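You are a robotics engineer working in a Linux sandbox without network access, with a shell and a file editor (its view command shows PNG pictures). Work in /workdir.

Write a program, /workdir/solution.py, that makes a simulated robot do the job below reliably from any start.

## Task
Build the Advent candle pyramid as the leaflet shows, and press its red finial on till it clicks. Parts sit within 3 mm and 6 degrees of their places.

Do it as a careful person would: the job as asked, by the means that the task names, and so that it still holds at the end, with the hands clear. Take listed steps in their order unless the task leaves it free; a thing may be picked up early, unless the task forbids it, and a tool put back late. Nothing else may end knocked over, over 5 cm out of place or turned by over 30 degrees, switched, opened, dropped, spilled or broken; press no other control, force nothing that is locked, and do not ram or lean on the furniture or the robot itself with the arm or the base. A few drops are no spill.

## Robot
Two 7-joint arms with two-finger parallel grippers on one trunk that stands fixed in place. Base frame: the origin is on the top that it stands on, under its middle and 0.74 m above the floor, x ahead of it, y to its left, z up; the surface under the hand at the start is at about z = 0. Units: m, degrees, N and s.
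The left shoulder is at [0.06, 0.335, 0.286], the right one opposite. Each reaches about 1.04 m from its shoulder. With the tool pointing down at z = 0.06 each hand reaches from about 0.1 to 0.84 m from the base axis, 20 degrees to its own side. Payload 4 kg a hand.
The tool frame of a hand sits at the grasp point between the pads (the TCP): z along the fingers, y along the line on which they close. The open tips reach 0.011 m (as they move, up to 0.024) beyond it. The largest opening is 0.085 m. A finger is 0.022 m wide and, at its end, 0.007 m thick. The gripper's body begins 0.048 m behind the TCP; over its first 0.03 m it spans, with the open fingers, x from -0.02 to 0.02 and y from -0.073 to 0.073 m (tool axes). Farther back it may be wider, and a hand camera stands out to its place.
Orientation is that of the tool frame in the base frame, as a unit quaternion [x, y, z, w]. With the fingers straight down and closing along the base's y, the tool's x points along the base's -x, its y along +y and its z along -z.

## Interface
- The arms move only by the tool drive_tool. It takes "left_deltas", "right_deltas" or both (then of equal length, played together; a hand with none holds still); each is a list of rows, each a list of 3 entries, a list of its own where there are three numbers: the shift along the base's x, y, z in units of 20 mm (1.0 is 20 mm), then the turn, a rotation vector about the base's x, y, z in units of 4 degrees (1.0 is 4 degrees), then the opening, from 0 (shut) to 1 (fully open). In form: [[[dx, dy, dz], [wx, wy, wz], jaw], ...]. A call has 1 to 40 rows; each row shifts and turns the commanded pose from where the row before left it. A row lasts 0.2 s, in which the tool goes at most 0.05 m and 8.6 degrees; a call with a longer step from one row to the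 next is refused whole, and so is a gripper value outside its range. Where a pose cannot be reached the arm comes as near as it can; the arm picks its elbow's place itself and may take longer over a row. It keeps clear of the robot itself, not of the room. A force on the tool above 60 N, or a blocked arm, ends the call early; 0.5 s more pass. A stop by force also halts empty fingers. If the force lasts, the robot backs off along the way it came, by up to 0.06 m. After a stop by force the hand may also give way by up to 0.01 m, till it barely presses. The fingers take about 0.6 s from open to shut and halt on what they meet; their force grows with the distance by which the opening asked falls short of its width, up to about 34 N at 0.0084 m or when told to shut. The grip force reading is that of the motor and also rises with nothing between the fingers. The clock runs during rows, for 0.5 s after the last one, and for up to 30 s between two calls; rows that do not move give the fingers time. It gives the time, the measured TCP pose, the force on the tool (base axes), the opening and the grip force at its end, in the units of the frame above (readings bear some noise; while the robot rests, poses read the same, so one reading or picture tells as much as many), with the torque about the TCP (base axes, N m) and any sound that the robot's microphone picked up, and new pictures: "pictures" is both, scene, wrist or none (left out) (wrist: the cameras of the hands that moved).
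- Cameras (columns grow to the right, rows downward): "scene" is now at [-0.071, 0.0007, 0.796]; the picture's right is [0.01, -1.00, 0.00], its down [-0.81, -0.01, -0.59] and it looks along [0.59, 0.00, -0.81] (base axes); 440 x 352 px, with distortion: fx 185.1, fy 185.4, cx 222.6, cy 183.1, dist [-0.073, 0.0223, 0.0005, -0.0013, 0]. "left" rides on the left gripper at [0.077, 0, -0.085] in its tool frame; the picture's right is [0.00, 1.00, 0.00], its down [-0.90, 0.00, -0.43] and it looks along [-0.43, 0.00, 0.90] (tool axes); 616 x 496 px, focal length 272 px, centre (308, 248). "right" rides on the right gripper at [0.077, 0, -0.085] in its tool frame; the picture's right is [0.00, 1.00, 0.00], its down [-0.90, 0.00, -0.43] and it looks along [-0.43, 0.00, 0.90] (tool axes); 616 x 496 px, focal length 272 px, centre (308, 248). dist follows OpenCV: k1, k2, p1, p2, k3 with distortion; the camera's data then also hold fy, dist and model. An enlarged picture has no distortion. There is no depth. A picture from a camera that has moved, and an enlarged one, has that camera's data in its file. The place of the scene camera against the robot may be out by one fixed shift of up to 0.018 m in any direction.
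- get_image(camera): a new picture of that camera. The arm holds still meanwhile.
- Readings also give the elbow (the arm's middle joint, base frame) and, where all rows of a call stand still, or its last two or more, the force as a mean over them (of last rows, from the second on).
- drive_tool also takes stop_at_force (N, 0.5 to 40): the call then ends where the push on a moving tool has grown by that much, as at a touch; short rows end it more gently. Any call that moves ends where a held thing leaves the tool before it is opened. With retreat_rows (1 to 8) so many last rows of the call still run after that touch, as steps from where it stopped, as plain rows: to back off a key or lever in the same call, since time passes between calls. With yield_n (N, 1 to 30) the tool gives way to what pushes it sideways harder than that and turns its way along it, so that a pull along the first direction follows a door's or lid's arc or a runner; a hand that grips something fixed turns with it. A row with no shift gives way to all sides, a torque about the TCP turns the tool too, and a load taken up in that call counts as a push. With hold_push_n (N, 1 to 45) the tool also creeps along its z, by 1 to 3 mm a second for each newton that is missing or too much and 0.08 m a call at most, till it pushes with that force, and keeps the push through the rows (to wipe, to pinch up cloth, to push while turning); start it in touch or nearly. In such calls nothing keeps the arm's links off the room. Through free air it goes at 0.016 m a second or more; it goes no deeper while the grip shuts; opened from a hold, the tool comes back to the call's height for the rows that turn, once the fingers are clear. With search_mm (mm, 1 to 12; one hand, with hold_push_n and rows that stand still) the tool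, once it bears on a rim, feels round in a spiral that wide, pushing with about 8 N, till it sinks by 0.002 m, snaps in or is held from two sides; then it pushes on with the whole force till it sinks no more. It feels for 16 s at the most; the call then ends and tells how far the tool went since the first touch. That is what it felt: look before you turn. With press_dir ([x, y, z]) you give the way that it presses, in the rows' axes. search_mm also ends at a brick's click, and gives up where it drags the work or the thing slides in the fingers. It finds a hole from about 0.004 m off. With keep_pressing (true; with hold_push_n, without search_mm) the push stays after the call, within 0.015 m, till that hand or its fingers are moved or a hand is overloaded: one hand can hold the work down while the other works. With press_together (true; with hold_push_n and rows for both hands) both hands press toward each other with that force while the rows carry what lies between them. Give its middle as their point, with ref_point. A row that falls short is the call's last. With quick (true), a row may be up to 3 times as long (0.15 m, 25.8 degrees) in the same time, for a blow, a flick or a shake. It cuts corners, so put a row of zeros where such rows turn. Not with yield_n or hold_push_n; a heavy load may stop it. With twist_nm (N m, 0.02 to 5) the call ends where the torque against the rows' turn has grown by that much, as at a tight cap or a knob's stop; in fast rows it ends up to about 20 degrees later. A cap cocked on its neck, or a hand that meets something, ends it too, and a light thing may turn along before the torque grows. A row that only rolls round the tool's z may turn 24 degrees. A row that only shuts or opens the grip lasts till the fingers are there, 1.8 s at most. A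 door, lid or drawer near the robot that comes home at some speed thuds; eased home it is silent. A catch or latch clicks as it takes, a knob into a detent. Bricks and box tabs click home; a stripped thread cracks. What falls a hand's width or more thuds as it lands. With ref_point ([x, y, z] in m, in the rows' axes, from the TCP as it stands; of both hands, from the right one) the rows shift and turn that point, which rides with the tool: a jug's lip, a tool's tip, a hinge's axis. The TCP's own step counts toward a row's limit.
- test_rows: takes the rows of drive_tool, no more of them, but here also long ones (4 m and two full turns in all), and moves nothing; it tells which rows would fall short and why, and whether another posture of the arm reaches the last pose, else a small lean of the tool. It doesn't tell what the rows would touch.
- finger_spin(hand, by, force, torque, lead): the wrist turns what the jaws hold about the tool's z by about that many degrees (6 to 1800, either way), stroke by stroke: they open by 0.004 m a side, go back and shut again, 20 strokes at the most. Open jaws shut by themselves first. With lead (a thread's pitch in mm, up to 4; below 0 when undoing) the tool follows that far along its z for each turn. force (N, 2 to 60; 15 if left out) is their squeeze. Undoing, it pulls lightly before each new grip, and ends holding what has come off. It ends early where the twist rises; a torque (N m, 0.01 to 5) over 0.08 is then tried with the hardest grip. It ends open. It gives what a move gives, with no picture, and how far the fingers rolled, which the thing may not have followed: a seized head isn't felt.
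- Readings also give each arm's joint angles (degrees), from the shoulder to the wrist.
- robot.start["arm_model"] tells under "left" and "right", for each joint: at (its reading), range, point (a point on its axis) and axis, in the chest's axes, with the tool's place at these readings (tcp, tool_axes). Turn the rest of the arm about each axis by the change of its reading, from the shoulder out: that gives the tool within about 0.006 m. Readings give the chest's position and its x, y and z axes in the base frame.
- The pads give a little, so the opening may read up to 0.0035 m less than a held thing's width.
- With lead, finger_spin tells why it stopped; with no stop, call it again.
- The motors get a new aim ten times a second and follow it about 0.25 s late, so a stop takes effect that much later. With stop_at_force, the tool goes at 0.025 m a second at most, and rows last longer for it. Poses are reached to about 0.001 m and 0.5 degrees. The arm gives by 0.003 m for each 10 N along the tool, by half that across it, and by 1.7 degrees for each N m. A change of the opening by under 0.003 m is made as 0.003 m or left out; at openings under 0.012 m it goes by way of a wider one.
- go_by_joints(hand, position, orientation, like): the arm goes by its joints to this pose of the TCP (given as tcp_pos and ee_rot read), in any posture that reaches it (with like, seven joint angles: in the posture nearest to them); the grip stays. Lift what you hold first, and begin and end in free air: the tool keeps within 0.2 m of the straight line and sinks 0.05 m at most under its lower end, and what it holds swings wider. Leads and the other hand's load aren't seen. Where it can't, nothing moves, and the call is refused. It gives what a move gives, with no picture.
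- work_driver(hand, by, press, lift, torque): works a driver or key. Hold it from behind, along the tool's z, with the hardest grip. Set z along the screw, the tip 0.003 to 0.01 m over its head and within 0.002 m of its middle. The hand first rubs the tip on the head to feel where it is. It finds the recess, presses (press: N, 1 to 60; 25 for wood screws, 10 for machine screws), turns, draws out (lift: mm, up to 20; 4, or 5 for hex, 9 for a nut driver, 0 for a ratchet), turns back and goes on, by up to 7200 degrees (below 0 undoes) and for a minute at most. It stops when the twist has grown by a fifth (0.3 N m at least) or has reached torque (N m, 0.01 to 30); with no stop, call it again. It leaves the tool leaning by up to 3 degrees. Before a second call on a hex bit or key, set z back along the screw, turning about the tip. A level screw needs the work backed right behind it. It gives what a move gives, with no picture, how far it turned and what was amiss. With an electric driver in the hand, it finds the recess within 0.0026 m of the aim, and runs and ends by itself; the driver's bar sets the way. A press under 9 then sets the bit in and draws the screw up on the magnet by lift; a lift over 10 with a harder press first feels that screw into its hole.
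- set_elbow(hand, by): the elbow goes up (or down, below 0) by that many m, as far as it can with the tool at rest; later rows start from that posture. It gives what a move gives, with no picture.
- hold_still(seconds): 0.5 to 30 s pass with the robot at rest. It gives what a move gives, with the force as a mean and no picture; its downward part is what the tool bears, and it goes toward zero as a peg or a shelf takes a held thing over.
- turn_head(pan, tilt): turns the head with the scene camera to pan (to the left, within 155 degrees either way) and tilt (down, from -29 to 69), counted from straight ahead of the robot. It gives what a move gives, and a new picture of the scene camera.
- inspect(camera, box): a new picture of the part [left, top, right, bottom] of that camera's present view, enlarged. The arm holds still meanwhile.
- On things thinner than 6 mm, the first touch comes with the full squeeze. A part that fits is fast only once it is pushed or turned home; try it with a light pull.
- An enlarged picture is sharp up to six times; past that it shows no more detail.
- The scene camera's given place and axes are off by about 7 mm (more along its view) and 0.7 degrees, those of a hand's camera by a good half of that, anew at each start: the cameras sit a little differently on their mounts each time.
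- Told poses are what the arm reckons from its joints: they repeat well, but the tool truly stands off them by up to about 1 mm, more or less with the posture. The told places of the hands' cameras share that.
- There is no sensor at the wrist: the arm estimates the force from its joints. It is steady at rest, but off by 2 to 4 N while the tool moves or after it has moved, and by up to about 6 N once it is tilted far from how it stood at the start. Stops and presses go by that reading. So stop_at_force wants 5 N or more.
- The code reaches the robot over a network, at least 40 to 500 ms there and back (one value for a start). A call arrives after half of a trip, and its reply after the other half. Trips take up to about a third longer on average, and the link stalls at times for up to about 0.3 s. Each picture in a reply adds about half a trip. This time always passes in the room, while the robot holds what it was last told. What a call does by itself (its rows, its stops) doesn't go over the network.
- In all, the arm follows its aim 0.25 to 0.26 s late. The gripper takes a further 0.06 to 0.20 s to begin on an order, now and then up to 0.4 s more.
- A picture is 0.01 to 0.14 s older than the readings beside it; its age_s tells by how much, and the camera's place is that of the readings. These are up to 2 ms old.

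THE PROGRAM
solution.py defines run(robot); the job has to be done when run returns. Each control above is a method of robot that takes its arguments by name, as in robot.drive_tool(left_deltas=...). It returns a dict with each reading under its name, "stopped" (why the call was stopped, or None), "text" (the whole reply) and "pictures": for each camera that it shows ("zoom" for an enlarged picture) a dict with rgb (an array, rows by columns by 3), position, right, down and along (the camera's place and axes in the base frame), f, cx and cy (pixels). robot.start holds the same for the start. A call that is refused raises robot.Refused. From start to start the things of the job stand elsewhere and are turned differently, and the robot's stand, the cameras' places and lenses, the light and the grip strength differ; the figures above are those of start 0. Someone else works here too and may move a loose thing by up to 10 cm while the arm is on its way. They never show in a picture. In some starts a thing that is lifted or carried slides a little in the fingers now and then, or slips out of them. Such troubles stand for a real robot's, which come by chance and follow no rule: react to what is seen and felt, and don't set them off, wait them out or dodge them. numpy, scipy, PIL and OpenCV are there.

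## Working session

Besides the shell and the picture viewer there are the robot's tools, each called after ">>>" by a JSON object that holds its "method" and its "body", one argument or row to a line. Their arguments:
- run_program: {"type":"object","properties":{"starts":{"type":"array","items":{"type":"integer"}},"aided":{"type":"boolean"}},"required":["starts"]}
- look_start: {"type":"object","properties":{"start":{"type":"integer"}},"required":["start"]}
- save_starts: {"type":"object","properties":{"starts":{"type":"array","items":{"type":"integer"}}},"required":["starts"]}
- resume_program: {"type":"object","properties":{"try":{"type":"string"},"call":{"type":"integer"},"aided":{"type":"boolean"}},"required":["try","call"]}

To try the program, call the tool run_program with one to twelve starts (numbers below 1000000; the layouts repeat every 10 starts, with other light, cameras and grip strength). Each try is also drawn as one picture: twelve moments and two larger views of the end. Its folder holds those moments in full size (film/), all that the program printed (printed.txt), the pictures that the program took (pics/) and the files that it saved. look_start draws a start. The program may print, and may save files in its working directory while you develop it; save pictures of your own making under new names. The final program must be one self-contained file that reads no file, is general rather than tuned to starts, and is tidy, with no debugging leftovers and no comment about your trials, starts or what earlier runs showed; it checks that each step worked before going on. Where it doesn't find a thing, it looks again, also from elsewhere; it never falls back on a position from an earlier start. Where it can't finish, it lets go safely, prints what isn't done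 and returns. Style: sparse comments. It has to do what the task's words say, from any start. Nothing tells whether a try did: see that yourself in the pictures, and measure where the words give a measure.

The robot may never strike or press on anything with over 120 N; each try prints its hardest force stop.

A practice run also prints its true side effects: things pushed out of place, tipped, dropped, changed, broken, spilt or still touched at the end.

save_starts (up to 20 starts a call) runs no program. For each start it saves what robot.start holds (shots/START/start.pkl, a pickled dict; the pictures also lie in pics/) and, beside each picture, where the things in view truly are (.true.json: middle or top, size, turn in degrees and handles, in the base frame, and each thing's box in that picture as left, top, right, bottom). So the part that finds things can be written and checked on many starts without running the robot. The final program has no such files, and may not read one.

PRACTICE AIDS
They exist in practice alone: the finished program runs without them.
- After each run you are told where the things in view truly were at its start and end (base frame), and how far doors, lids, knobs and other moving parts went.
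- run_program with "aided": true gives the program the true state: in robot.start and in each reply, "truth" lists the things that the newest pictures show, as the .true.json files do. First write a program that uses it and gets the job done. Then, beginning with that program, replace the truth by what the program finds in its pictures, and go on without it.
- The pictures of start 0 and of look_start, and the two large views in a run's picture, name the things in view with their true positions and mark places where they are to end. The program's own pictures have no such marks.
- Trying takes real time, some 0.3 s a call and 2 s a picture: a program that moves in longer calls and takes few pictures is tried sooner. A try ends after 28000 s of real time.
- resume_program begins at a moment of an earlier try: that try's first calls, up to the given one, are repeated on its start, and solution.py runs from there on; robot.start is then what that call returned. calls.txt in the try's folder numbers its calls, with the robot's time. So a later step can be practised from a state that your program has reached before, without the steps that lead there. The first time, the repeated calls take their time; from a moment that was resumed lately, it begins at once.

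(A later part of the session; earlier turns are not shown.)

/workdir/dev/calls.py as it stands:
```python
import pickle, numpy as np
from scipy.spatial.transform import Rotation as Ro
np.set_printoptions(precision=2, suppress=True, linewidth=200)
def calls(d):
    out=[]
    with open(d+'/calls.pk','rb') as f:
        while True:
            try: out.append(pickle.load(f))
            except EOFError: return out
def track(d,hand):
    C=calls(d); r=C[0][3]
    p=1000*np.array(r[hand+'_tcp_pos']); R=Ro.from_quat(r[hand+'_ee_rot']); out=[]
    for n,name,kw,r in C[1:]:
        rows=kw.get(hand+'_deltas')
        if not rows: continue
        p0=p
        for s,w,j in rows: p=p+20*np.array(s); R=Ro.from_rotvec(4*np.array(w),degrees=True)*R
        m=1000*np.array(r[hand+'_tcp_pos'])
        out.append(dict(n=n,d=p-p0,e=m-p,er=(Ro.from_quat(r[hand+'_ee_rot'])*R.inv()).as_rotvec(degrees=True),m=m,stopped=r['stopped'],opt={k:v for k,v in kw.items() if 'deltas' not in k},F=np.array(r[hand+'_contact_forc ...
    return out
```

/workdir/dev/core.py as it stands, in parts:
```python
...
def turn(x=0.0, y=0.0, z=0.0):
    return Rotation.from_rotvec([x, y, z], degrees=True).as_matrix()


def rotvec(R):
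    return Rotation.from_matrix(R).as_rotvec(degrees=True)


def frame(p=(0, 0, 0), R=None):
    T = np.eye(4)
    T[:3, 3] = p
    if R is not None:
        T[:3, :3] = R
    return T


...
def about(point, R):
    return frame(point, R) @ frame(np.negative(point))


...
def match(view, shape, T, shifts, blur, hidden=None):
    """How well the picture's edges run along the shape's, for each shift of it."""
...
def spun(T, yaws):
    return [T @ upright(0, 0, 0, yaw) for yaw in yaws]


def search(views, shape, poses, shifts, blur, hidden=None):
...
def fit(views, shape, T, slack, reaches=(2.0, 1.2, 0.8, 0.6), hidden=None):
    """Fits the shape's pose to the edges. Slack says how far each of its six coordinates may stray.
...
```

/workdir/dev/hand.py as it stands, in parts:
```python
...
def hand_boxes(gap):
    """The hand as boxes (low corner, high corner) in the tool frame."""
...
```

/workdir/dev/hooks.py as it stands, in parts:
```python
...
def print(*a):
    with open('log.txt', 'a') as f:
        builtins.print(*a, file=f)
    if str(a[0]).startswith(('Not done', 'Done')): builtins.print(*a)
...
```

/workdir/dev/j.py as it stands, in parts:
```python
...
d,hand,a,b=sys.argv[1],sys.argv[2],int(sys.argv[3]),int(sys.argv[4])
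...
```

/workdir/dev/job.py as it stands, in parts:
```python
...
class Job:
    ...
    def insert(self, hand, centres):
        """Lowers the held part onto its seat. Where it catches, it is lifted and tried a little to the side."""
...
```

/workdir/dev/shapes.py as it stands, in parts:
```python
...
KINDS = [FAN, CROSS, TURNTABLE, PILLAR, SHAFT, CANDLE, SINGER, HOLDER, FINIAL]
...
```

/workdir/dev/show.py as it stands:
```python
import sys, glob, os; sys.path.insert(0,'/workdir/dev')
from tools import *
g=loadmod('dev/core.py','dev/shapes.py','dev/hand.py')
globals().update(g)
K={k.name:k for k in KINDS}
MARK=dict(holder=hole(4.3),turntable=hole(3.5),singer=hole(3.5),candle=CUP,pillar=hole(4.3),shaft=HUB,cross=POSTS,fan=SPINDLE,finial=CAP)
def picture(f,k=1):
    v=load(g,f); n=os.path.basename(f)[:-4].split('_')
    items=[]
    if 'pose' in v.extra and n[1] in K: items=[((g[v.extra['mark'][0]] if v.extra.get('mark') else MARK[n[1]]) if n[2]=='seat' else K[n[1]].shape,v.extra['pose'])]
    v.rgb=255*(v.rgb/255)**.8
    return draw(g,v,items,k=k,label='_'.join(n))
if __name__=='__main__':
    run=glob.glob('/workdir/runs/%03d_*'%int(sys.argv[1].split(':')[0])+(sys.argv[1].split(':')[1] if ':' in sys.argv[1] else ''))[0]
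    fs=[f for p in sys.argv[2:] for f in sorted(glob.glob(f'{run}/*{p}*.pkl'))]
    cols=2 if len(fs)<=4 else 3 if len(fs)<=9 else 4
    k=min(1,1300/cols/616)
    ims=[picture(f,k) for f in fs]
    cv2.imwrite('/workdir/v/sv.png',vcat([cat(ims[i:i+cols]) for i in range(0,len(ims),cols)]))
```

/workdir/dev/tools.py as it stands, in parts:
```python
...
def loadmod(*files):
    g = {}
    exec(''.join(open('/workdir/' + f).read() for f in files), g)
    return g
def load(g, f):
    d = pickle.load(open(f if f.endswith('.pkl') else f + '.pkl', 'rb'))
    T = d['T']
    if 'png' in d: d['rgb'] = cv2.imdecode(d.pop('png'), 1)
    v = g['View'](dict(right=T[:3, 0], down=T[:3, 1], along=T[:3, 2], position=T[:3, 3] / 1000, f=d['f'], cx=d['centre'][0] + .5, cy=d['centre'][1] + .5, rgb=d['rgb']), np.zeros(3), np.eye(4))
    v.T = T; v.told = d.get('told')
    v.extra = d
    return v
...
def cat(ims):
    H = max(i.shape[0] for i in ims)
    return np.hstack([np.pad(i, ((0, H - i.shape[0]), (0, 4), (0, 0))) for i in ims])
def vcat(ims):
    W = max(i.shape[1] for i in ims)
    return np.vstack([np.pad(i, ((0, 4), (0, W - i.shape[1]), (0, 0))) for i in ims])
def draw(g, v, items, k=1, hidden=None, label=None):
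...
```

```bash
cd /workdir && python3 dev/stats.py 24 2>&1 | cut -c1-220 | head -70; df -h /workdir | tail -1; du -sh runs
```

```text
024_start104 cross:Trouble: the cross did not go in | cross:Trouble: the cross did not go in | cross:Trouble: the cross did not go in | cross:Trouble: the cross slipped out of the fingers
024_start109 singer:Trouble: the singer slipped out of the fingers
holder    n  48 ins  52 regrip 0 | min pick 0.63 seat 0.94 after 0.59 | slid max 0.03 | y sd 0.16 | off max 1.25 err sd 0.00 max 0.00 | F max 7.60
turntable n  12 ins  12 regrip 0 | min pick 0.70 seat 0.91 after 0.72 | slid max 0.00 | y sd 0.08 | off max 0.86 err sd 0.19 max 0.50 | F max 6.30
singer    n  36 ins  36 regrip 11 | min pick 0.66 seat 0.84 after 0.66 | slid max 0.03 | y sd 0.11 | off max 1.51 err sd 9.78 max 65.80 | F max 8.20
candle    n  48 ins  48 regrip 0 | min pick 0.70 seat 0.59 after 0.65 | slid max 0.00 | y sd 0.25 | off max 2.30 err sd 0.00 max 0.00 | F max 6.40
pillar    n  48 ins  50 regrip 0 | min pick 0.60 seat 0.78 after 0.51 | slid max 0.08 | y sd 0.29 | off max 1.12 err sd 0.00 max 0.00 | F max 8.60
shaft     n  12 ins  12 regrip 0 | min pick 0.61 seat 0.67 after 0.42 | slid max 0.04 | y sd 0.17 | off max 1.76 err sd 0.00 max 0.00 | F max 6.50
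cross     n  16 ins  89 regrip 0 | min pick 0.74 seat 0.53 after 0.66 | slid max 0.15 | y sd 0.52 | off max 1.84 err sd 0.44 max 0.80 | F max 10.00
fan       n  12 ins  12 regrip 0 | min pick 0.84 seat 0.55 after 0.67 | slid max 0.00 | y sd 0.08 | off max 1.99 err sd 0.12 max 0.30 | F max 5.90
finial    n  12 ins  12 regrip 0 | min pick 0.63 seat 0.43 after 0.62 | slid max 0.03 | y sd 0.09 | off max 1.51 err sd 0.00 max 0.00 | F max 8.30
/dev/vda        252G  6.2G   76G   8% /
4.7G	runs
```

```bash
cd /workdir && awk '/^cross call/{f=1} f' runs/024_start104/log.txt | sed 's/  */ /g' | cut -c1-200 | head -75
```

```text
cross call 455
 measure cross [533.47 265.07 25.96] moved [ 0.47 0.07 -0.04] yaw 3.3 score 0.80 share 0.85
 closed yaw 138 lean 0 gap 44.9 [0.8 2. 0.5] off [ 0.17 -0.03 0.14]
 seat yaw 211 [506.23 -34.29 140.03] moved [0.23 0.67 0.03] score 0.57 share 0.46
 seat yaw 211 [507.11 -34.39 162.74] moved [ 0.87 -0.1 0.01] score 0.76 share 0.96
 grip [-0.18 -0.06 22.7 ] moved [-0. 0.63 1.82] [0.02 2.01 1.82] score 0.34 share 0.25 gap 44.9 | slid [0.31 0.41 4.66] [0.08 4.93 1.82] 0.51 vs 0.36 share 0.46
 insert gate 59.5 [-0.13 -0.13 62.86] -> [ 0.93 -0.56 27.66] [-0.3 2. 5.4] False
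 [477 drive_tool] stopped in row 6 (left hand): the force on the tool changed by as much as was asked; the commanded pose now lies on the row's line, as far along as the tool got
 insert gate 22.7 [ 0.83 -0.56 27.66] -> [ 1.33 -1.16 27.76] [ 0.9 2.1 -0.2] True
 [480 drive_tool] stopped in row 5 (left hand): the force on the tool changed by as much as was asked; the commanded pose now lies on the row's line, as far along as the tool got
 insert gate 22.7 [ 1.33 0.04 27.76] -> [ 1.6 -0.72 27.56] [0.9 1.5 0.4] True
 [483 drive_tool] stopped in row 6 (left hand): the force on the tool changed by as much as was asked; the commanded pose now lies on the row's line, as far along as the tool got
 insert gate 22.7 [ 0.5 0.98 27.76] -> [ 1.46 0.55 27.66] [-0.9 0.6 -0.2] True
 [486 drive_tool] stopped in row 5 (left hand): the force on the tool changed by as much as was asked; the commanded pose now lies on the row's line, as far along as the tool got
 insert gate 22.7 [-0.46 1.78 27.76] -> [ 0.2 0.45 27.77] [-1. 0.7 -0.4] True
 [489 drive_tool] stopped in row 6 (left hand): the force on the tool changed by as much as was asked; the commanded pose now lies on the row's line, as far along as the tool got
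 insert gate 22.7 [-1.35 0.37 27.36] -> [-0.56 -0.89 27.76] [ 1. -0.4 1. ] True
 [491 drive_tool] stopped in row 5 (left hand): the force on the tool changed by as much as was asked; the commanded pose now lies on the row's line, as far along as the tool got
 insert gate 22.7 [-0.56 -0.89 27.76] -> [-0.56 0.31 27.06] [2.3 0.2 1.3] True
 insert gate 22.7 [ 0.54 -1.09 27.06] -> [ 0.85 -1.23 15.56] [2.8 0.7 1.9] False
 [496 drive_tool] stopped in row 7 (left hand): the force on the tool changed by as much as was asked; the commanded pose now lies on the row's line, as far along as the tool got
 insert gate 11 [ 0.33 0.27 15.67] -> [ 1.88 -1.52 14.98] [1.6 0.8 1.9] True
 [499 drive_tool] stopped in row 6 (left hand): the force on the tool changed by as much as was asked; the commanded pose now lies on the row's line, as far along as the tool got
 insert gate 11 [ 1.63 0.35 15.17] -> [ 2.25 -0.93 14.77] [0. 2. 1.1] True
 [502 drive_tool] stopped in row 6 (left hand): the force on the tool changed by as much as was asked; the commanded pose now lies on the row's line, as far along as the tool got
 insert gate 11 [ 1.75 1.17 15.07] -> [ 1.81 0.14 14.37] [-2.5 1.4 1.6] True
 [505 drive_tool] stopped in row 7 (left hand): the force on the tool changed by as much as was asked; the commanded pose now lies on the row's line, as far along as the tool got
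 insert gate 11 [-0.04 1.23 14.87] -> [ 1.86 -1.4 13.29] [0.7 1.7 0.3] True
 [509 drive_tool] stopped in row 7 (left hand): the force on the tool changed by as much as was asked; the commanded pose now lies on the row's line, as far along as the tool got
 insert gate 11 [ 1.74 -2.26 13.99] -> [ 1.42 -2.62 10.9 ] [0. 0.8 1.5] True
 [513 drive_tool] stopped in row 7 (left hand): the force on the tool changed by as much as was asked; the commanded pose now lies on the row's line, as far along as the tool got
 insert gate 11 [ 1.61 -3.33 13.09] -> [ 2.01 -3.77 10.7 ] [-0.3 0. 1.1] True
 [517 drive_tool] stopped in row 8 (left hand): the force on the tool changed by as much as was asked; the commanded pose now lies on the row's line, as far along as the tool got
 insert gate 11 [ 3.2 -3.39 13.49] -> [ 3.85 -3.84 10.7 ] [-0.3 1.4 0.9] True
Trouble: the cross did not go in
base right [507.51 -34.97 20. ] yaw -14.6 score 0.64
cross call 523
 seat yaw 213 [505.98 -34.4 140.05] moved [-0.67 0.33 0.05] score 0.53 share 0.47
 seat yaw 213 [507.09 -34.56 162.75] moved [ 1.11 -0.16 0. ] score 0.75 share 0.96
 grip [-0.18 0.57 22.7 ] moved [0. 0.95 0.38] [-0.01 0.29 1.7 ] score 0.30 share 0.15 gap 44.9 | slid [-0.31 0.62 4.88] [0.04 3.94 1.7 ] 0.43 vs 0.35 share 0.33
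 insert gate 59.5 [ 0.3 0.04 65.35] -> [ 0.04 0.37 22.54] [ 0.8 0.1 -0.2] False
 insert gate 22.7 [ 0.04 0.37 22.54] -> [ 2.02 -0.47 20.65] [-1. 1.3 8.4] False
 [538 drive_tool] stopped in row 6 (left hand): the force on the tool changed by as much as was asked; the commanded pose now lies on the row's line, as far along as the tool got
 insert gate 22.7 [ 1.94 -0.13 25.04] -> [ 2.49 -0.21 20.85] [2.3 0.4 3. ] True
 insert gate 22.7 [ 1.15 1.22 24.85] -> [ 2.09 0.67 20.55] [1.1 0.6 8.9] False
 [546 drive_tool] stopped in row 6 (left hand): the force on the tool changed by as much as was asked; the commanded pose now lies on the row's line, as far along as the tool got
 insert gate 22.7 [-0.25 1.12 25.05] -> [ 0.54 0.38 20.84] [0. 0.1 0.2] True
 insert gate 22.7 [-1.45 -0.08 25.05] -> [ 0.62 -0.47 20.25] [-0.8 1.4 8.2] False
 insert gate 22.7 [-0.76 -0.85 25.75] -> [ 1.76 -0.96 20.25] [ 0.3 0.9 10. ] False
 insert gate 22.7 [ 0.4 -1.16 25.15] -> [ 2.12 -1.07 20.35] [-0.2 1. 9.5] False
Trouble: the cross did not go in
base right [506.65 -34.74 20. ] yaw -14.4 score 0.65
cross call 564
 seat yaw 214 [506.58 -35.04 140.09] moved [ 0.29 -0.71 0.09] score 0.58 share 0.54
 seat yaw 214 [506.69 -34.98 162.79] moved [0.11 0.05 0.01] score 0.83 share 0.96
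 grip [-0.18 1.52 22.7 ] moved [-0. 1.21 1.17] [ 0. 0.34 -2.38] score 0.33 share 0.28 gap 44.9 | slid [0.03 0.98 3.67] [-0.01 0.45 -2.38] 0.45 vs 0.38 share 0.25
 [576 drive_tool] stopped in row 6 (left hand): the force on the tool changed by as much as was asked; the commanded pose now lies on the row's line, as far along as the tool got
 insert gate 59.5 [ 0.35 -0.17 65.62] -> [ 1. -0.9 64.72] [0.3 0.6 0.7] True
 insert gate 59.5 [ 0.84 -0.16 63.49] -> [ 2.12 -0.88 29.2 ] [0.1 0.1 6.9] False
 insert gate 59.5 [ 0.64 1.04 62.89] -> [ 1.22 0.12 29.3 ] [-0.3 0.6 6.2] False
 insert gate 59.5 [-0.69 0.88 61.69] -> [-0.48 1.02 29.6 ] [0.3 0. 4.2] False
 insert gate 59.5 [-1.26 0.44 62.09] -> [-1.18 -0.58 29.3 ] [1.7 1.6 5.2] False
 insert gate 59.5 [-0.66 -0.76 62.49] -> [ 0.27 -1.77 29.41] [0.8 0.4 4.6] False
 insert gate 59.5 [ 0.74 -0.86 62.59] -> [ 1.07 -1.15 29.3 ] [-1.3 3.6 3.8] False
 [616 drive_tool] stopped in row 6 (left hand): the force on the tool changed by as much as was asked; the commanded pose now lies on the row's line, as far along as the tool got
 insert gate 59.5 [ 3.23 -0.13 65.41] -> [ 2.63 -0.43 64.71] [0.9 1.5 2.4] True
 [620 drive_tool] stopped in row 6 (left hand): the force on the tool changed by as much as was asked; the commanded pose now lies on the row's line, as far along as the tool got
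 insert gate 59.5 [ 2.15 1.33 65.82] -> [ 2.45 0.73 64.92] [ 0.2 -1.1 1.4] True
 [628 drive_tool] stopped in row 5 (left hand): the force on the tool changed by as much as was asked; the commanded pose now lies on the row's line, as far along as the tool got
 insert gate 59.5 [ 0.78 1.89 65.51] -> [ 1.55 1.33 65.72] [1.8 0.8 2.4] True
 [632 drive_tool] stopped in row 6 (left hand): the force on the tool changed by as much as was asked; the commanded pose now lies on the row's line, as far along as the tool got
 insert gate 59.5 [-0.55 2.53 65.62] -> [ 0.18 1.51 64.9 ] [ 0.2 -0.4 0.9] True
 [636 drive_tool] stopped in row 6 (left hand): the force on the tool changed by as much as was asked; the commanded pose now lies on the row's line, as far along as the tool got
 insert gate 59.5 [-1.72 1.29 65.91] -> [-1.31 0.34 66.12] [ 0.2 -0.4 0.9] True
 insert gate 59.5 [-2.75 0.09 63.19] -> [-1.83 -0.57 29.31] [1.1 1.3 7. ] False
```

```bash
cd /workdir && ls runs/024_start104/*cross*pkl | xargs -n1 basename | tr '\n' ' '; for s in 100 101 102 103 105 106 107 108 109 111 112; do echo $s $(awk '/^cross call/{f=1} /^fan call/{f=0} f' runs/024_start$s/log.txt | grep -E "insert|grip" | sed 's/  */ /g; s/insert gate//; s/| slid.*//' | cut -c1-110 | tr '\n' '|' | cut -c1-420); done
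```

```text
458_cross_measure.pkl 468_cross_seat.pkl 469_cross_seat.pkl 471_cross_grip.pkl 478_cross_stuck.pkl 481_cross_stuck.pkl 484_cross_stuck.pkl 487_cross_stuck.pkl 490_cross_stuck.pkl 492_cross_stuck.pkl 497_cross_stuck.pkl 500_cross_stuck.pkl 503_cross_stuck.pkl 506_cross_stuck.pkl 510_cross_stuck.pkl 514_cross_stuck.pkl 518_cross_stuck.pkl 526_cross_seat.pkl 527_cross_seat.pkl 529_cross_grip.pkl 535_cross_stuck.pkl 539_cross_stuck.pkl 543_cross_stuck.pkl 547_cross_stuck.pkl 551_cross_stuck.pkl 555_cross_stuck.pkl 559_cross_stuck.pkl 567_cross_seat.pkl 568_cross_seat.pkl 570_cross_grip.pkl 577_cross_stuck.pkl 581_cross_stuck.pkl 586_cross_stuck.pkl 591_cross_stuck.pkl 596_cross_stuck.pkl 603_cross_stuck.pkl 608_cross_stuck.pkl 617_cross_stuck.pkl 621_cross_stuck.pkl 629_cross_stuck.pkl 633_cross_stuck.pkl 637_cross_stuck.pkl 643_cross_stuck.pkl 650_cross_stuck.pkl 659_cross_stuck.pkl 663_cross_stuck.pkl 667_cross_stuck.pkl 671_cross_stuck.pkl 675_cross_stuck.pkl 679_cross_stuck.pkl 683_cross_stuck.pkl 691_cross_seat.pkl 692_cross_seat.pkl 694_cross_grip.pkl 699_cross_stuck.pkl 706_cross_stuck.pkl 714_cross_seek.pkl 716_cross_seek.pkl 722_cross_examine0.pkl 722_cross_examine1.pkl 722_cross_examine2.pkl 733_cross_seat.pkl 734_cross_seat.pkl 736_cross_grip.pkl 745_cross_measure.pkl 100 grip [ 0.01 0.14 22.2 ] moved [ 0. -0.07 0.84] [-0.05 0.16 0.07] score 0.70 share 0.85 gap 44.9 | 59.5 [-0.24 0.16 63.08] -> [ 0.12 -0.26 24.68] [0.2 0.2 1.7] False| 22.7 [ 0.12 -0.26 24.68] -> [ 0.22 -0.16 13.98] [ 0. -0.7 3.1] False| 11 [-0.03 -0.24 13.98] -> [-0.27 -0.05 0.38] [-1.4 1.7 5. ] False|
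101 grip [-0.29 -0.95 22.9 ] moved [0. 0.24 1.18] [-0. 0.25 -0.08] score 0.58 share 0.64 gap 44.7 | 59.5 [ 0.31 0.16 62.41] -> [ 0.2 -0.28 26.41] [ 0.5 -1.9 0. ] False| 22.7 [ 0.2 -0.28 26.41] -> [ 0.23 -0.63 22.81] [-0.2 -0.3 3. ] True| 22.7 [ 1.43 -0.43 25.51] -> [ 1.63 -0.43 22.91] [-1.3 -0.2 0.6] True| 22.7 [ 0.63 0.67 25.31] -> [-0.07 0.47 14.01] [0.9 0. 0.8] False| 11 [-0.53 -0.4 13.71] -> [-0.06 -0.14 -0.09]
102 grip [ 0.17 -0.35 23. ] moved [0. 0.02 0.41] [-0.03 -0.15 0.18] score 0.69 share 0.78 gap 44.8 | 59.5 [-0.07 0.07 62.49] -> [-0.12 0.36 25.89] [-1. 2.1 0.8] False| 22.7 [-0.12 0.36 25.89] -> [-0.1 0.01 13.99] [-0.8 1.2 0.4] False| 11 [ 0.27 0.23 13.99] -> [-0.16 0.17 -0.01] [-1.5 1. 0.7] False|
103 grip [-0.28 0.01 22.3 ] moved [0. 0.3 0.38] [ 0.01 0.63 -0.68] score 0.63 share 0.72 gap 44.8 | 59.5 [ 0.32 0.05 62.83] -> [-0.18 0.05 24.43] [-0.4 -2.1 1.1] False| 22.7 [-0.18 0.05 24.43] -> [-0.08 -0.15 14.33] [ 1.2 -1.1 0.6] False| 11 [-0.05 -0.23 14.34] -> [ 0.28 0.36 -0.07] [ 0.2 -1.7 3.9] False|
105 grip [ 0.14 -0.32 22.5 ] moved [ 0. -0.11 1.53] [-0.01 -0.36 0.42] score 0.54 share 0.73 gap 44.8 | 59.5 [ 0.23 0.16 62.54] -> [ 0.53 0.06 26.54] [-0.2 1. 0. ] False| 22.7 [ 0.53 0.06 26.54] -> [ 0.33 0.26 13.84] [0.7 0.3 0.8] False| 11 [ 0.21 0.5 14.94] -> [0.21 0.2 0.34] [-0.5 1. 3.3] False|
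106 grip [-0.4 -0.32 23.4 ] moved [ 0. -0.1 0.9] [-0.03 0.03 -0.15] score 0.66 share 0.67 gap 44.7 | 59.5 [ 0.35 0.1 62.92] -> [-0.15 0.4 24.02] [ 0.3 1.6 -0.1] False| 22.7 [-0.15 0.4 24.02] -> [ 0.65 0.3 15.02] [ 1.4 1.8 -0.6] False| 11 [ 0.03 -0.01 13.22] -> [-0.36 0.06 0.22] [0.1 1.6 3. ] False|
107 grip [-0.25 -0.61 22.59] moved [ 0. -0.1 1.05] [-0.01 0.19 0.08] score 0.69 share 0.72 gap 44.8 | 59.5 [-0.05 0.4 62.48] -> [-0.76 0.16 26.18] [-0.2 -1.1 0.1] False| 22.7 [-0.36 -0.04 26.78] -> [ 1.39 -1.07 22.97] [-0.4 -1. 0.6] True| 22.7 [ 0.9 -0.46 25.07] -> [ 1.61 -0.31 22.97] [-0.3 -0.8 -1.1] True| 22.7 [ 0.4 0.94 26.07] -> [ 0.51 0.89 13.97] [-1. -1.3 -1. ] False| 11 [-0.18 0.41 14.78] -> [ 0.43 -1.26 9.7
108 grip [ 0.03 -0.21 23.2 ] moved [0. 0.1 0.21] [-0.02 0.2 -0.35] score 0.72 share 0.80 gap 44.8 | 59.5 [ 0.18 0.12 62.69] -> [-0.01 -0.33 26.09] [-0.2 -0.8 0.9] False| 22.7 [-0.01 -0.33 26.09] -> [-0.11 -0.13 14.29] [ 0.3 -1.2 0.1] False| 11 [-0.07 0.16 14.29] -> [-0.11 0.1 -0.11] [ 0.9 -0.8 2. ] False|
109 grip [ 0.46 0.3 22.4 ] moved [ 0. -0.08 0.53] [-0.02 0.03 -0.49] score 0.70 share 0.81 gap 44.9 | 59.5 [-0.25 -0.22 62.89] -> [ 0.11 -0.44 25.09] [-0.6 -0.1 -0.2] False| 22.7 [ 0.11 -0.44 25.09] -> [ 0.05 -0.32 13.39] [-1.6 0. -1.2] False| 11 [-0.33 -0.14 13.49] -> [ 0.23 -0.66 0.09] [-1.2 2.5 0.6] False|
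111 grip [-0.48 0.08 22.1 ] moved [-0. -0.14 0.92] [-0.03 0.42 -0.15] score 0.63 share 0.68 gap 44.9 | 59.5 [ 0.37 -0.07 62.42] -> [ 0.72 -0.06 26.62] [-0.6 0.1 -1.9] False| 22.7 [ 0.23 0.04 27.12] -> [ 0.32 -0.16 13.32] [-0.4 -0.7 -0.7] False| 11 [ 0.61 -0.34 13.32] -> [ 0.94 -0.35 -0.08] [-1.5 1. 2.6] False|
112 grip [-0.06 -0.85 22.5 ] moved [0. 0.4 0.51] [-0.03 -0.05 0.03] score 0.72 share 0.79 gap 44.8 | 59.5 [-0.1 0.26 62.51] -> [ 0.3 -0.34 26.41] [-1.5 1.7 2.1] False| 22.7 [ 0.3 -0.34 26.41] -> [-0. -0.14 14.21] [-1.1 0.8 1.3] False| 11 [-0.07 -0.28 14.21] -> [-0.2 -0.14 -0.19] [-1.5 -0.1 3.7] False|
```

```bash
cd /workdir && python3 dev/show.py 24:104 458_cross 471_cross 694_cross 736_cross && cp v/sv.png v/sv1.png && python3 dev/show.py 24:104 478_cross 518_cross 535_cross 706_cross
```

```text
(no output)
```

View /workdir/v/sv1.png

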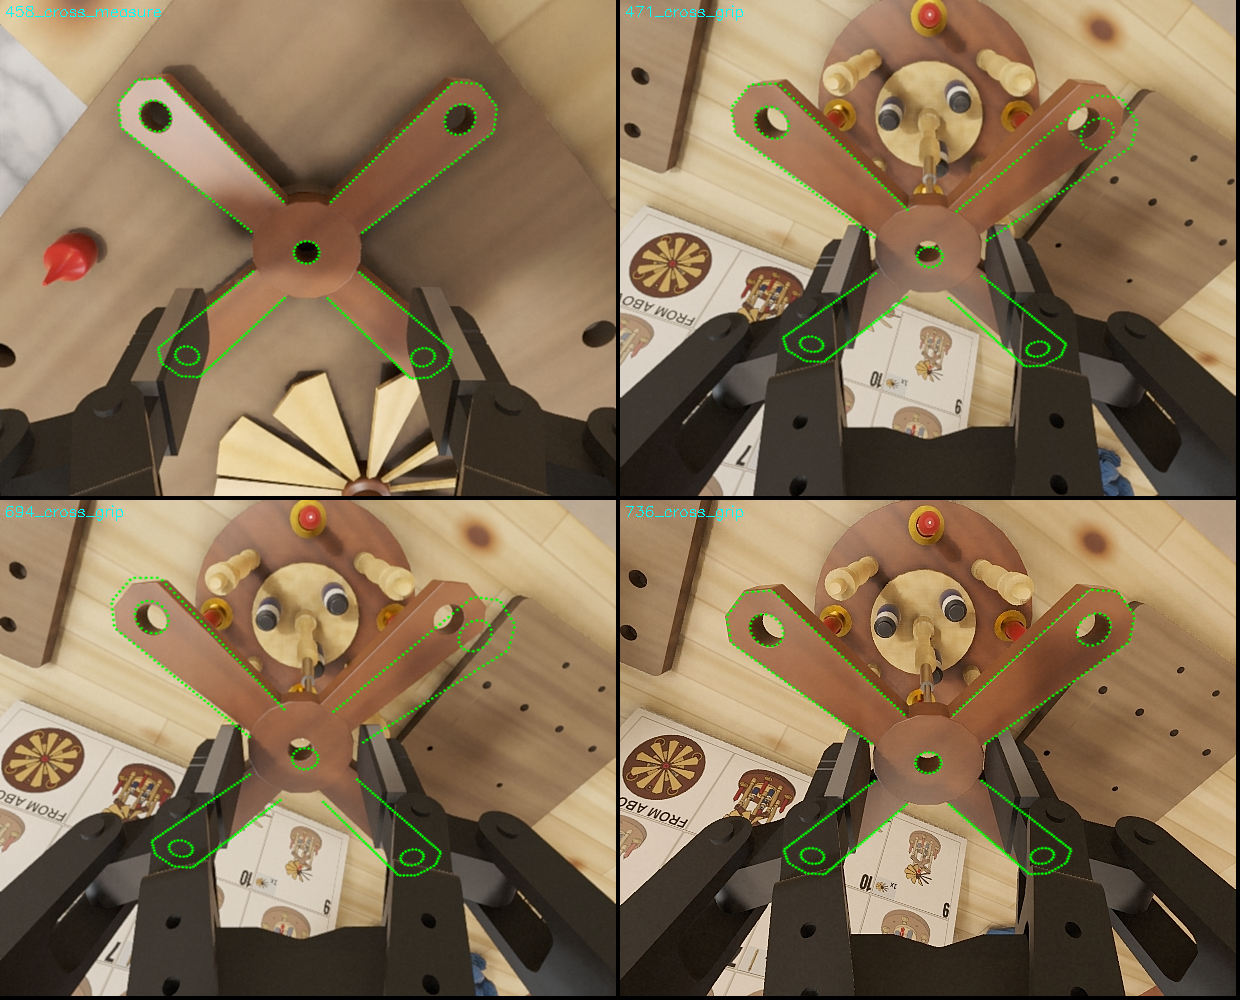

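```bash
cd /workdir && cat > dev/t_slide.py <<'E'
import sys, glob, os, time; sys.path.insert(0,'/workdir/dev')
from tools import *
g=loadmod('dev/core.py','dev/shapes.py','dev/hand.py'); globals().update(g)
K={k.name:k for k in KINDS}
def hid(gap):
    def hidden(X, view):
        eye=view.eye
        t = (hand_boxes(gap + 1)[:5, :, None] - eye) / (X - eye + 1e-9)
        return (t.min(1).max(2) < np.minimum(t.max(1).min(2), 1)).any(0)
    return hidden
if __name__=='__main__':
  ims=[]
  for f in sys.argv[1:]:
    v=load(g,f); k=K[os.path.basename(f).split('_')[1]]; G=v.extra['before']; h=hid(v.extra['gap'])
    T=G
    for blur,s in ((2,4),(1,1.5)):
        poses=[about((0,0,18),turn(*a))@T for a in product(s*np.arange(-2,3),s*np.arange(-3,4),s*np.arange(-2,3))]
        T,sc=search([v],k.shape,poses,blur*np.array(list(product(range(-2,3),range(-1,2),range(-2,5))),float),blur,h)
    T,sh=fit([v],k.shape,T,(3,3,3,3,3,3),hidden=h)
    print(os.path.basename(f),T[:3,3]-G[:3,3],rotvec(T[:3,:3]@G[:3,:3].T),'%.2f %.2f'%(sc,sh))
    ims.append(draw(g,v,[(k.shape,T)],hidden=h))
  cv2.imwrite('v/sv.png',cat(ims[:2]))
E
python3 dev/t_slide.py runs/024_start104/*cross_grip.pkl runs/024_start10[0-3]/*cross_grip.pkl; python3 dev/j.py 024_start104 left 456 472 | cut -c1-200; cat dev/j.py
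```

```text
471_cross_grip.pkl [0.23 0.04 4.71] [-0.51  0.24 -0.5 ] 0.73 0.81
529_cross_grip.pkl [-0.95 -0.54  6.01] [-0.65 -5.37 -2.41] 0.76 0.83
570_cross_grip.pkl [-1.11 -1.51  6.32] [-0.2  -5.24 -4.1 ] 0.77 0.82
694_cross_grip.pkl [-0.82 -2.73  6.21] [-0.59 -4.74 -1.7 ] 0.75 0.83
736_cross_grip.pkl [ 0.25 -0.05  0.27] [ 0.17  0.03 -0.84] 0.73 0.85
491_cross_grip.pkl [ 0.04 -0.01  0.76] [-0.67  0.11 -0.13] 0.74 0.84
473_cross_grip.pkl [0.9  0.28 0.16] [-0.35  0.37 -0.23] 0.65 0.68
449_cross_grip.pkl [0.2  0.05 0.2 ] [-0.29 -0.1   0.09] 0.71 0.79
451_cross_grip.pkl [0.02 0.31 0.39] [ 0.22  0.7  -0.61] 0.66 0.71
457 drive [534. 264.  94.] z [   0.   -0. -100.] x [ 76. -66.   0.] [ -1.  38. -13.  97.  11.  46.  24.] F [ 2.  1. -0.]
459 drive [534. 266.  60.] z [  -0.   -0. -100.] x [ 75. -66.   0.] [ -1.  41. -13.  98.  12.  42.  23.] F [0. 1. 1.]
460 drive [536. 268.  64.] z [   0.   -0. -100.] x [ 75. -66.   0.] [ -1.  41. -13.  98.  12.  42.  24.] F [-1.  1.  0.]
461 drive [533. 266.  61.] z [   0.   -0. -100.] x [ 75. -66.   0.] [ -1.  41. -13.  98.  12.  42.  23.] F [-1.  1.  1.]
462 drive [536. 267.  63.] z [   0.   -0. -100.] x [ 75. -66.   0.] [ -1.  41. -13.  98.  12.  42.  24.] F [-1. -0.  1.]
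463 drive [534. 265.  60.] z [   0.   -0. -100.] x [ 75. -66.   0.] [ -1.  41. -13.  98.  12.  42.  23.] F [0. 2. 1.]
464 drive [534. 265.  48.] z [   0.   -0. -100.] x [ 75. -66.   0.] [ -0.  42. -12.  99.  13.  40.  23.] F [1. 2. 1.]
465 drive [534. 265.  49.] z [   0.   -0. -100.] x [ 75. -66.   0.] [ -0.  42. -12.  99.  13.  40.  23.] F [1. 2. 0.]
466 drive [533. 265.  69.] z [   0.   -0. -100.] x [ 75. -66.   0.] [ -1.  40. -13.  98.  12.  43.  23.] F [ 1.  1. -0.]
467 drive [447. -71. 242.] z [   0.    1. -100.] x [86. 51.  1.] [ 48.  37.   3.  67.  -2.  77. -76.] F [0. 2. 0.]
470 drive [506. -34. 242.] z [   0.    0. -100.] x [86. 51.  0.] [ 41.  39.   4.  62.  -2.  79. -68.] F [ 0.  0. -0.]
472 drive [506. -35. 232.] z [   0.    0. -100.] x [84. 54.  0.] [ 41.  40.   4.  63.  -2.  78. -70.] F [ 1. -1.  0.]
import sys; sys.path.insert(0,'/workdir/dev')
from calls import *
d,hand,a,b=sys.argv[1],sys.argv[2],int(sys.argv[3]),int(sys.argv[4])
np.set_printoptions(precision=0)
for n,name,kw,r in calls('runs/'+d):
    if a<=n<=b and (hand+'_deltas' in kw or kw.get('hand')==hand):
        if name=='test_rows': print(n,'test',r['text'][:200]); continue
        R=Ro.from_quat(r[hand+'_ee_rot']).as_matrix()
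        j=[k for k in r if 'joint' in k and hand in k][0]
        print(n,name[:5],1000*np.array(r[hand+'_tcp_pos']),'z',R[:,2]*100,'x',R[:,0]*100,np.array(r[j]),'F',np.array(r[hand+'_contact_force']))
```

```bash
cd /workdir && cat > dev/t_slide2.py <<'E'
import sys, glob, os, pickle; sys.path.insert(0,'/workdir/dev')
from t_slide import *
out=[]
for f in sorted(glob.glob('runs/024_*/*_grip.pkl')+glob.glob('runs/021_*/*_grip.pkl')):
    v=load(g,f); k=K[os.path.basename(f).split('_')[1]]; G=v.extra['before']; h=hid(v.extra['gap'])
    big=k.radius>40
    poses=spun(G,range(-6,7,2)) if big else [about((0,0,24),turn(x=a))@G for a in (0,-1.5,1.5,-3,3)]
    sh=np.array(list(product([0],(-1,0,1),np.arange(-3,12.1,.5))),float)
    T,sc=search([v],k.shape,poses,sh,1,h)
    prof=match(v,k.shape,frame((0,0,G[2,3]-T[2,3]))@T,np.outer(np.arange(-3,13),(0,0,1)),1,h)
    U,share=fit([v],k.shape,T,(0.02,1,2,1.5,0.02,3 if big else 0),hidden=h)
    S,share2=fit([v],k.shape,U,(0.02,1,2,1.5,3,3 if big else 0),hidden=h)
    out.append((f,k.name,T[2,3]-G[2,3],U[2,3]-G[2,3],sc,share,S[2,3]-G[2,3],rotvec(S[:3,:3]@G[:3,:3].T)[1],share2,prof))
pickle.dump(out,open('v/slide2.pk','wb'))
for k in K:
    r=[o for o in out if o[1]==k]; a=np.array([o[2:9] for o in r])
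    print(k,len(r),'med',np.median(a,0),'sd',1.48*np.median(abs(a-np.median(a,0)),0))
    print('   prof',np.mean([o[9] for o in r],0))
    for o in r:
        if abs(o[3]-np.median(a[:,1]))>1.5: print('    ',o[0][5:],np.array(o[2:9]))
E
time python3 dev/t_slide2.py
```

```text
fan 15 med [ 0.   -0.23  0.7   0.53 -0.18  0.12  0.53] sd [0.   0.35 0.01 0.03 0.28 0.19 0.03]
   prof [0.51 0.61 0.67 0.69 0.67 0.62 0.53 0.43 0.35 0.29 0.25 0.23 0.21 0.2  0.19 0.19]
cross 19 med [1.   0.82 0.71 0.73 0.87 0.08 0.72] sd [0.74 0.49 0.04 0.12 0.53 0.21 0.12]
   prof [0.19 0.33 0.47 0.56 0.6  0.57 0.47 0.34 0.24 0.24 0.28 0.31 0.32 0.31 0.28 0.23]
     024_start104/471_cross_grip.pkl [5.5  4.9  0.73 0.79 5.   0.21 0.81]
     024_start104/529_cross_grip.pkl [ 8.5   9.03  0.6   0.31  6.68 -3.21  0.52]
     024_start104/570_cross_grip.pkl [ 8.5   8.99  0.58  0.31  5.53 -4.42  0.56]
     024_start104/694_cross_grip.pkl [ 8.5   8.56  0.53  0.38  5.96 -3.76  0.59]
turntable 15 med [ 0.   -0.06  0.65  0.72  0.1   0.35  0.74] sd [0.   0.29 0.01 0.09 0.25 0.4  0.07]
   prof [0.47 0.56 0.63 0.65 0.61 0.54 0.45 0.4  0.38 0.36 0.33 0.3  0.26 0.22 0.18 0.17]
pillar 60 med [ 0.   -0.09  0.63  0.68 -0.17 -0.08  0.69] sd [0.74 0.43 0.03 0.04 0.75 0.27 0.05]
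   prof [0.5  0.53 0.58 0.61 0.57 0.5  0.48 0.47 0.47 0.46 0.45 0.44 0.43 0.42 0.43 0.43]
     024_start104/352_pillar_grip.pkl [ 2.5   2.61  0.67  0.7   1.72 -0.33  0.64]
shaft 15 med [0.   0.28 0.51 0.64 0.6  0.38 0.65] sd [0.74 0.4  0.03 0.08 0.18 0.15 0.07]
   prof [0.46 0.48 0.5  0.51 0.5  0.48 0.46 0.46 0.46 0.45 0.43 0.42 0.41 0.4  0.38 0.36]
candle 60 med [ 0.5  -0.11  0.66  0.7  -0.43 -0.33  0.72] sd [0.74 0.31 0.04 0.05 0.59 0.48 0.04]
   prof [0.51 0.55 0.61 0.65 0.63 0.57 0.49 0.47 0.46 0.45 0.43 0.41 0.4  0.39 0.38 0.37]
     024_start103/245_candle_grip.pkl [-0.5  -1.65  0.64  0.71 -1.51  0.29  0.71]
singer 45 med [-0.5  -0.4   0.53  0.68  0.1   0.53  0.7 ] sd [0.74 0.34 0.02 0.02 0.47 0.24 0.02]
   prof [0.34 0.44 0.52 0.53 0.49 0.4  0.33 0.28 0.26 0.24 0.22 0.2  0.2  0.23 0.26 0.28]
holder 60 med [-0.5   0.29  0.55  0.66  0.52  0.64  0.65] sd [0.74 0.43 0.04 0.03 0.31 0.42 0.03]
   prof [0.32 0.43 0.52 0.54 0.5  0.42 0.32 0.23 0.15 0.1  0.08 0.07 0.07 0.06 0.03 0.  ]
finial 15 med [ 0.5   0.3   0.58  0.72 -0.35 -1.87  0.82] sd [0.74 0.29 0.03 0.05 0.34 0.18 0.04]
   prof [0.33 0.44 0.53 0.57 0.57 0.55 0.5  0.42 0.33 0.28 0.27 0.26 0.26 0.25 0.24 0.23]
real	0m36.558s
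user	0m34.207s
sys	0m2.228s
```

```bash
cd /workdir && cat dev/calls.py && python3 - <<'E'
import sys,glob; sys.path.insert(0,'dev')
from calls import *
np.set_printoptions(precision=0,suppress=True)
for d in sorted(glob.glob('runs/0[12]*')):
    if d.startswith(('runs/022','runs/023')): continue
    try: cs=list(calls(d))
    except Exception as e: continue
    for i,(n,name,kw,r) in enumerate(cs):
        if 'left the tool' in str(r.get('stopped')):
            h='left' if 'left_deltas' in kw else 'right'
            print(d,n,r['stopped'][:200], 'rows',len(kw[h+'_deltas']))
            for c in cs[i-2:i+1]: print('    ',c[3].get('time'),1000*np.array(c[3][h+'_tcp_pos']),c[3][h+'_finger_gap'],c[3].get('heard'))
E
grep -l "left the tool" runs/0[01]*/log.txt runs/02[01]*/log.txt
```

```text
import pickle, numpy as np
from scipy.spatial.transform import Rotation as Ro
np.set_printoptions(precision=2, suppress=True, linewidth=200)
def calls(d):
    out=[]
    with open(d+'/calls.pk','rb') as f:
        while True:
            try: out.append(pickle.load(f))
            except EOFError: return out
def track(d,hand):
    C=calls(d); r=C[0][3]
    p=1000*np.array(r[hand+'_tcp_pos']); R=Ro.from_quat(r[hand+'_ee_rot']); out=[]
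    for n,name,kw,r in C[1:]:
        rows=kw.get(hand+'_deltas')
        if not rows: continue
        p0=p
        for s,w,j in rows: p=p+20*np.array(s); R=Ro.from_rotvec(4*np.array(w),degrees=True)*R
        m=1000*np.array(r[hand+'_tcp_pos'])
        out.append(dict(n=n,d=p-p0,e=m-p,er=(Ro.from_quat(r[hand+'_ee_rot'])*R.inv()).as_rotvec(degrees=True),m=m,stopped=r['stopped'],opt={k:v for k,v in kw.items() if 'deltas' not in k},F=np.array(r[hand+'_contact_force']),r=r))
    return out
runs/024_start104 709 stopped in row 1 (left hand): the held thing left the tool; the commanded pose is now the measured one rows 6
     1272.1 [506. -34. 188.] 0.0449 None
     1273.3 [508. -34. 188.] 0.0449 None
     1274.2 [507. -34. 188.] 0.004 None
runs/024_start109 206 stopped in row 14 (right hand): the held thing left the tool; the commanded pose is now the measured one rows 31
     347.4 [ 590. -389.   64.] 0.0175 None
     348.8 [ 590. -389.   84.] 0.0175 None
     352.2 [ 547. -248.  112.] 0.0 None
runs/019_start21/log.txt
runs/019_start33/log.txt
```

```bash
cd /workdir && python3 dev/story.py 23 | cut -c1-250 | head -70; for s in 3 4 7 8; do echo $s $(ls runs/023_start$s/*_seek.pkl | xargs -n1 basename | sed 's/_seek.pkl//' | head -14 | tr '\n' ' '); done
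```

```text
== 023_start0
DROP holder row 1 [529 -338 74]   @123 ex[536 -373 36] t0.4 low16 0.38 grips48 closed(0,20) i OK
DROP singer row 1 [586 -288 96]   @216 ex[586 -290 25] t93 low16 0.37 grips6 closed(0,20) ex[468 3.35 167] t46 low143 0.40 closed(46,17) i OK
DROP candle row 12 [508 105 157]   @363 ex[541 94 5.48] t90 low-1.6 0.57 grips8 closed(0,14) ex[469 -7.02 170] t45 low139 0.34 closed(45,14) i i i i OK
DROP pillar row 14 [591 -65 290]   @505 X0.03 X0.04 X0.03 X0.04 X0.04 X0.04 X0.03 X0.04 X0.05 X0.05 X0.05 X0.04 X0.05 X0.04 X0.03 X0.03 !the fallen pillar is not to be seen
  @621 X0.03 X0.04 X0.03 X0.04 X0.04 X0.02 X0.03 X0.03 X0.05 X0.05 X0.04 X0.04 X0.05 X0.04 X0.01 X0.02 !the fallen pillar is not to be seen
  ...
GAVE UP 13
== 023_start3
DROP holder row 10 [485 -177 168]   @123 X0.05 X0.03 X0.05 X0.02 X0.02 X0.03 X0.02 X0.03 X0.05 X0.05 X0.03 X0.04 X0.03 X0.04 X0.03 X0.04 !the fallen holder is not to be seen
  @239 X0.05 X0.03 X0.04 X0.03 X0.01 X0.02 X0.03 X0.01 X0.06 X0.05 X0.03 X0.04 X0.03 X0.03 X0.04 X0.03 !the fallen holder is not to be seen
  @355 X0.03 X0.03 X0.03 X0.04 X0.01 X0.02 X0.02 ex[497 -131 32] t106 low20 0.25 grips6 closed(0,8.2) ex[471 12 174] t47 low158 0.26 closed(48,20) i i i i i i i i i i i i i i i i i !the holder did not go in
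  @546 i OK
DROP singer row 5 [576 -162 112]   @598 X0.02 ex[679 -182 8.19] t92 low-1.4 0.26 grips6 closed(0,20) ex[470 2.63 171] t47 low147 0.48 closed(47,17) i OK
DROP candle row 1 [413 153 98]   @747 ex[417 136 13] t107 low-0.5 0.57 grips6 closed(0,14) ex[468 -12 167] t53 low140 0.53 closed(53,14) i OK
DROP pillar row 3 [423 -151 189]   @884 ex[280 -36 7.48] t90 low-0.5 0.35 grips12 closed(0,14) X0.09 !the pillar is not to be seen in the right hand
  @913 X0.06 !the pillar is not to be seen in the right hand
  ...
GAVE UP 12
!he right hand did not get to [377 -208 111]
[989 drive_tool] stops so far: 1, the hardest at 97 N [991 drive_tool] stops so far: 1, the hardest at 97 N [992 drive_tool] stops so far: 1, the hardest at 97 N [993 drive_tool] stops so far: 1, the hardest at 97 N
== 023_start4
DROP holder row 10 [546 -103 99 ]   @105 X0.05 ex[546 -109 27] t170 low16 0.22 grips6 !the fingers met something beside the holder
  @130 X0.03 ex[547 -110 27] t172 low17 0.25 grips6 !the fingers met something beside the holder
  ...
  @182 X0.06 ex[546 -110 27] t173 low17 0.27 grips6 closed(0,20) !the fingers did not close on the holder
  @206 X0.02 ex[547 -110 27] t172 low17 0.25 grips6 closed(0,20) !the fingers did not close on the holder
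  @230 X0.03 ex[546 -110 40 ] t3.9 low20 0.30 grips48 closed(4,20) i OK
DROP singer row 1 [594 -359 92]   @387 X0.03 X0.03 X0.05 X0.04 X0.04 X0.01 X0.04 X0.05 X0.09 X0.07 X0.08 !the fallen singer is not to be seen
  @473 ex[595 -339 24] t93 low15 0.32 grips6 closed(0,20) ex[469 4.58 169] t46 low145 0.38 closed(46,17) i OK
DROP candle row 8 [576 198 133]   @602 ex[577 231 54] t0.2 low17 0.58 grips48 closed(0,14) i OK
DROP pillar row 3 [387 -246 203]   @697 ex[382 -173 18] t80 low0.1 0.57 grips12 closed(0,15) ex[471 29 196] t40 low136 0.30 closed(41,15) i OK
== 023_start6
DROP holder row 3 [541 -183 99]   @85 X0.02 ex[546 -210 36] t7.3 low16 0.43 grips42 closed(7,20) i OK
DROP singer row 3 [591 -237 105 ]   @222 ex[589 -242 25] t93 low16 0.35 grips6 closed(0,20) ex[469 3.36 169 ] t46 low144 0.41 closed(46,18) i OK
DROP candle row 16 [490 32 168]   @369 ex[485 -8.01 26] t90 low19 0.61 grips0 closed(0,14) i OK
GAVE UP 11
DROP pillar row 6 [502 -152 238]   @444 ex[523 -110 28] t89 low19 0.41 grips6 closed(0,15) ex[470 31 196] t44 low140 0.28 closed(45,15) i OK
!the seat of the pillar is not where it was
  @507 !the seat of the pillar is not where it was
  ...
GAVE UP 14
== 023_start7
DROP holder row 11 [467 -150 137]   @129 X0.06 ex[429 -128 8.45] t179 low-0.9 0.46 grips6 closed(0,8.0) ex[471 21 258] t91 low244 0.27 closed(92,20) i i i i i i i i i i i i i i i i i OK
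DROP singer row 3 [583 -305 95]   @334 ex[584 -285 24 ] t93 low14 0.37 grips6 closed(0,20) ex[470 4.53 170] t46 low146 0.40 closed(47,17) i OK
DROP candle row 3 [510 324 114]   @475 ex[515 347 54] t0.2 low16 0.69 grips48 closed(0,14) i OK
DROP pillar row 14 [495 -106 289]   @618 X0.18 X0.16 X0.05 X0.03 X0.02 X0.05 X0.03 X0.03 X0.04 X0.05 X0.05 X0.02 X0.03 X0.04 X0.03 X0.03 !the fallen pillar is not to be seen
  @734 X0.15 X0.19 X0.05 X0.03 X0.02 X0.03 X0.03 X0.04 X0.05 X0.06 X0.05 X0.04 X0.04 X0.04 X0.03 X0.05 !the fallen pillar is not to be seen
  ...
GAVE UP 15
== 023_start8
DROP holder row 2 [537 -285 78]   @105 X0.13 X0.04 X0.02 X0.01 X0.07 X0.03 X0.04 X0.03 X0.06 X0.06 X0.04 X0.07 X0.03 X0.04 X0.05 X0.04 !the fallen holder is not to be seen
  @221 X0.10 X0.03 X0.02 X0.01 X0.07 X0.03 X0.04 X0.04 X0.06 X0.06 X0.03 X0.05 X0.03 X0.05 X0.04 X0.04 !the fallen holder is not to be seen
  ...
GAVE UP 2
DROP singer row 9 [536 -86 124]   @978 ex[572 -165 9.17] t93 low-0.3 0.35 grips6 closed(0,20) ex[469 4.18 168] t46 low144 0.45 closed(47,18) i OK
DROP candle row 9 [417 -32 149]   @1135 ex[415 5.16 57] t0.2 low20 0.66 grips48 closed(0,13) i OK
DROP pillar row 3 [391 -293 207]   @1296 ex[281 -212 8.27] t89 low-0.2 0.40 grips12 closed(0,15) X0.18 closed(45,15) i OK
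3 125_holder 127_holder 154_holder 156_holder 182_holder 184_holder 211_holder 213_holder 241_holder 243_holder 270_holder 272_holder 298_holder 300_holder
4 107_holder 109_holder 132_holder 134_holder 157_holder 159_holder 184_holder 186_holder 208_holder 210_holder 232_holder 234_holder 389_singer 391_singer
7 1025_pillar 1027_pillar 1054_pillar 1056_pillar 1084_pillar 1086_pillar 1113_pillar 1115_pillar 1141_pillar 1143_pillar 1170_pillar 1172_pillar 1200_pillar 1202_pillar
8 107_holder 109_holder 1138_candle 1140_candle 1298_pillar 1300_pillar 136_holder 138_holder 164_holder 166_holder 193_holder 195_holder 223_holder 225_holder
```

```bash
cd /workdir && ls runs/023_start8/*holder_examine0.pkl | xargs -n1 basename | sort -n | head -2; ls runs/023_start7/*pillar_examine0.pkl | xargs -n1 basename | sort -n| head -2;  ls runs/023_start3/*pillar_examine0.pkl | xargs -n1 basename | sort -n| head -3; ls runs/023_start4/*holder_examine0.pkl | xargs -n1 basename | sort -n| head -3
```

```text
115_holder_examine0.pkl
121_holder_examine0.pkl
628_pillar_examine0.pkl
634_pillar_examine0.pkl
894_pillar_examine0.pkl
908_pillar_examine0.pkl
921_pillar_examine0.pkl
115_holder_examine0.pkl
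121_holder_examine0.pkl
140_holder_examine0.pkl
```

```bash
cd /workdir && cat > dev/showf.py <<'E'
import sys; sys.path.insert(0,'/workdir/dev')
from show import *
fs=[f for p in sys.argv[1:] for f in sorted(glob.glob('/workdir/runs/'+p+'*.pkl'))]
cols=2 if len(fs)<=2 else 3 if len(fs)<=12 else 4
k=min(1,1300/cols/616)
ims=[picture(f,k) for f in fs]
cv2.imwrite('/workdir/v/sv.png',vcat([cat(ims[i:i+cols]) for i in range(0,len(ims),cols)]))
E
python3 dev/showf.py 023_start8/115_holder_ex 023_start7/628_pillar_ex 023_start3/908_pillar_ex 023_start4/121_holder_ex
```

```text
(no output)
```

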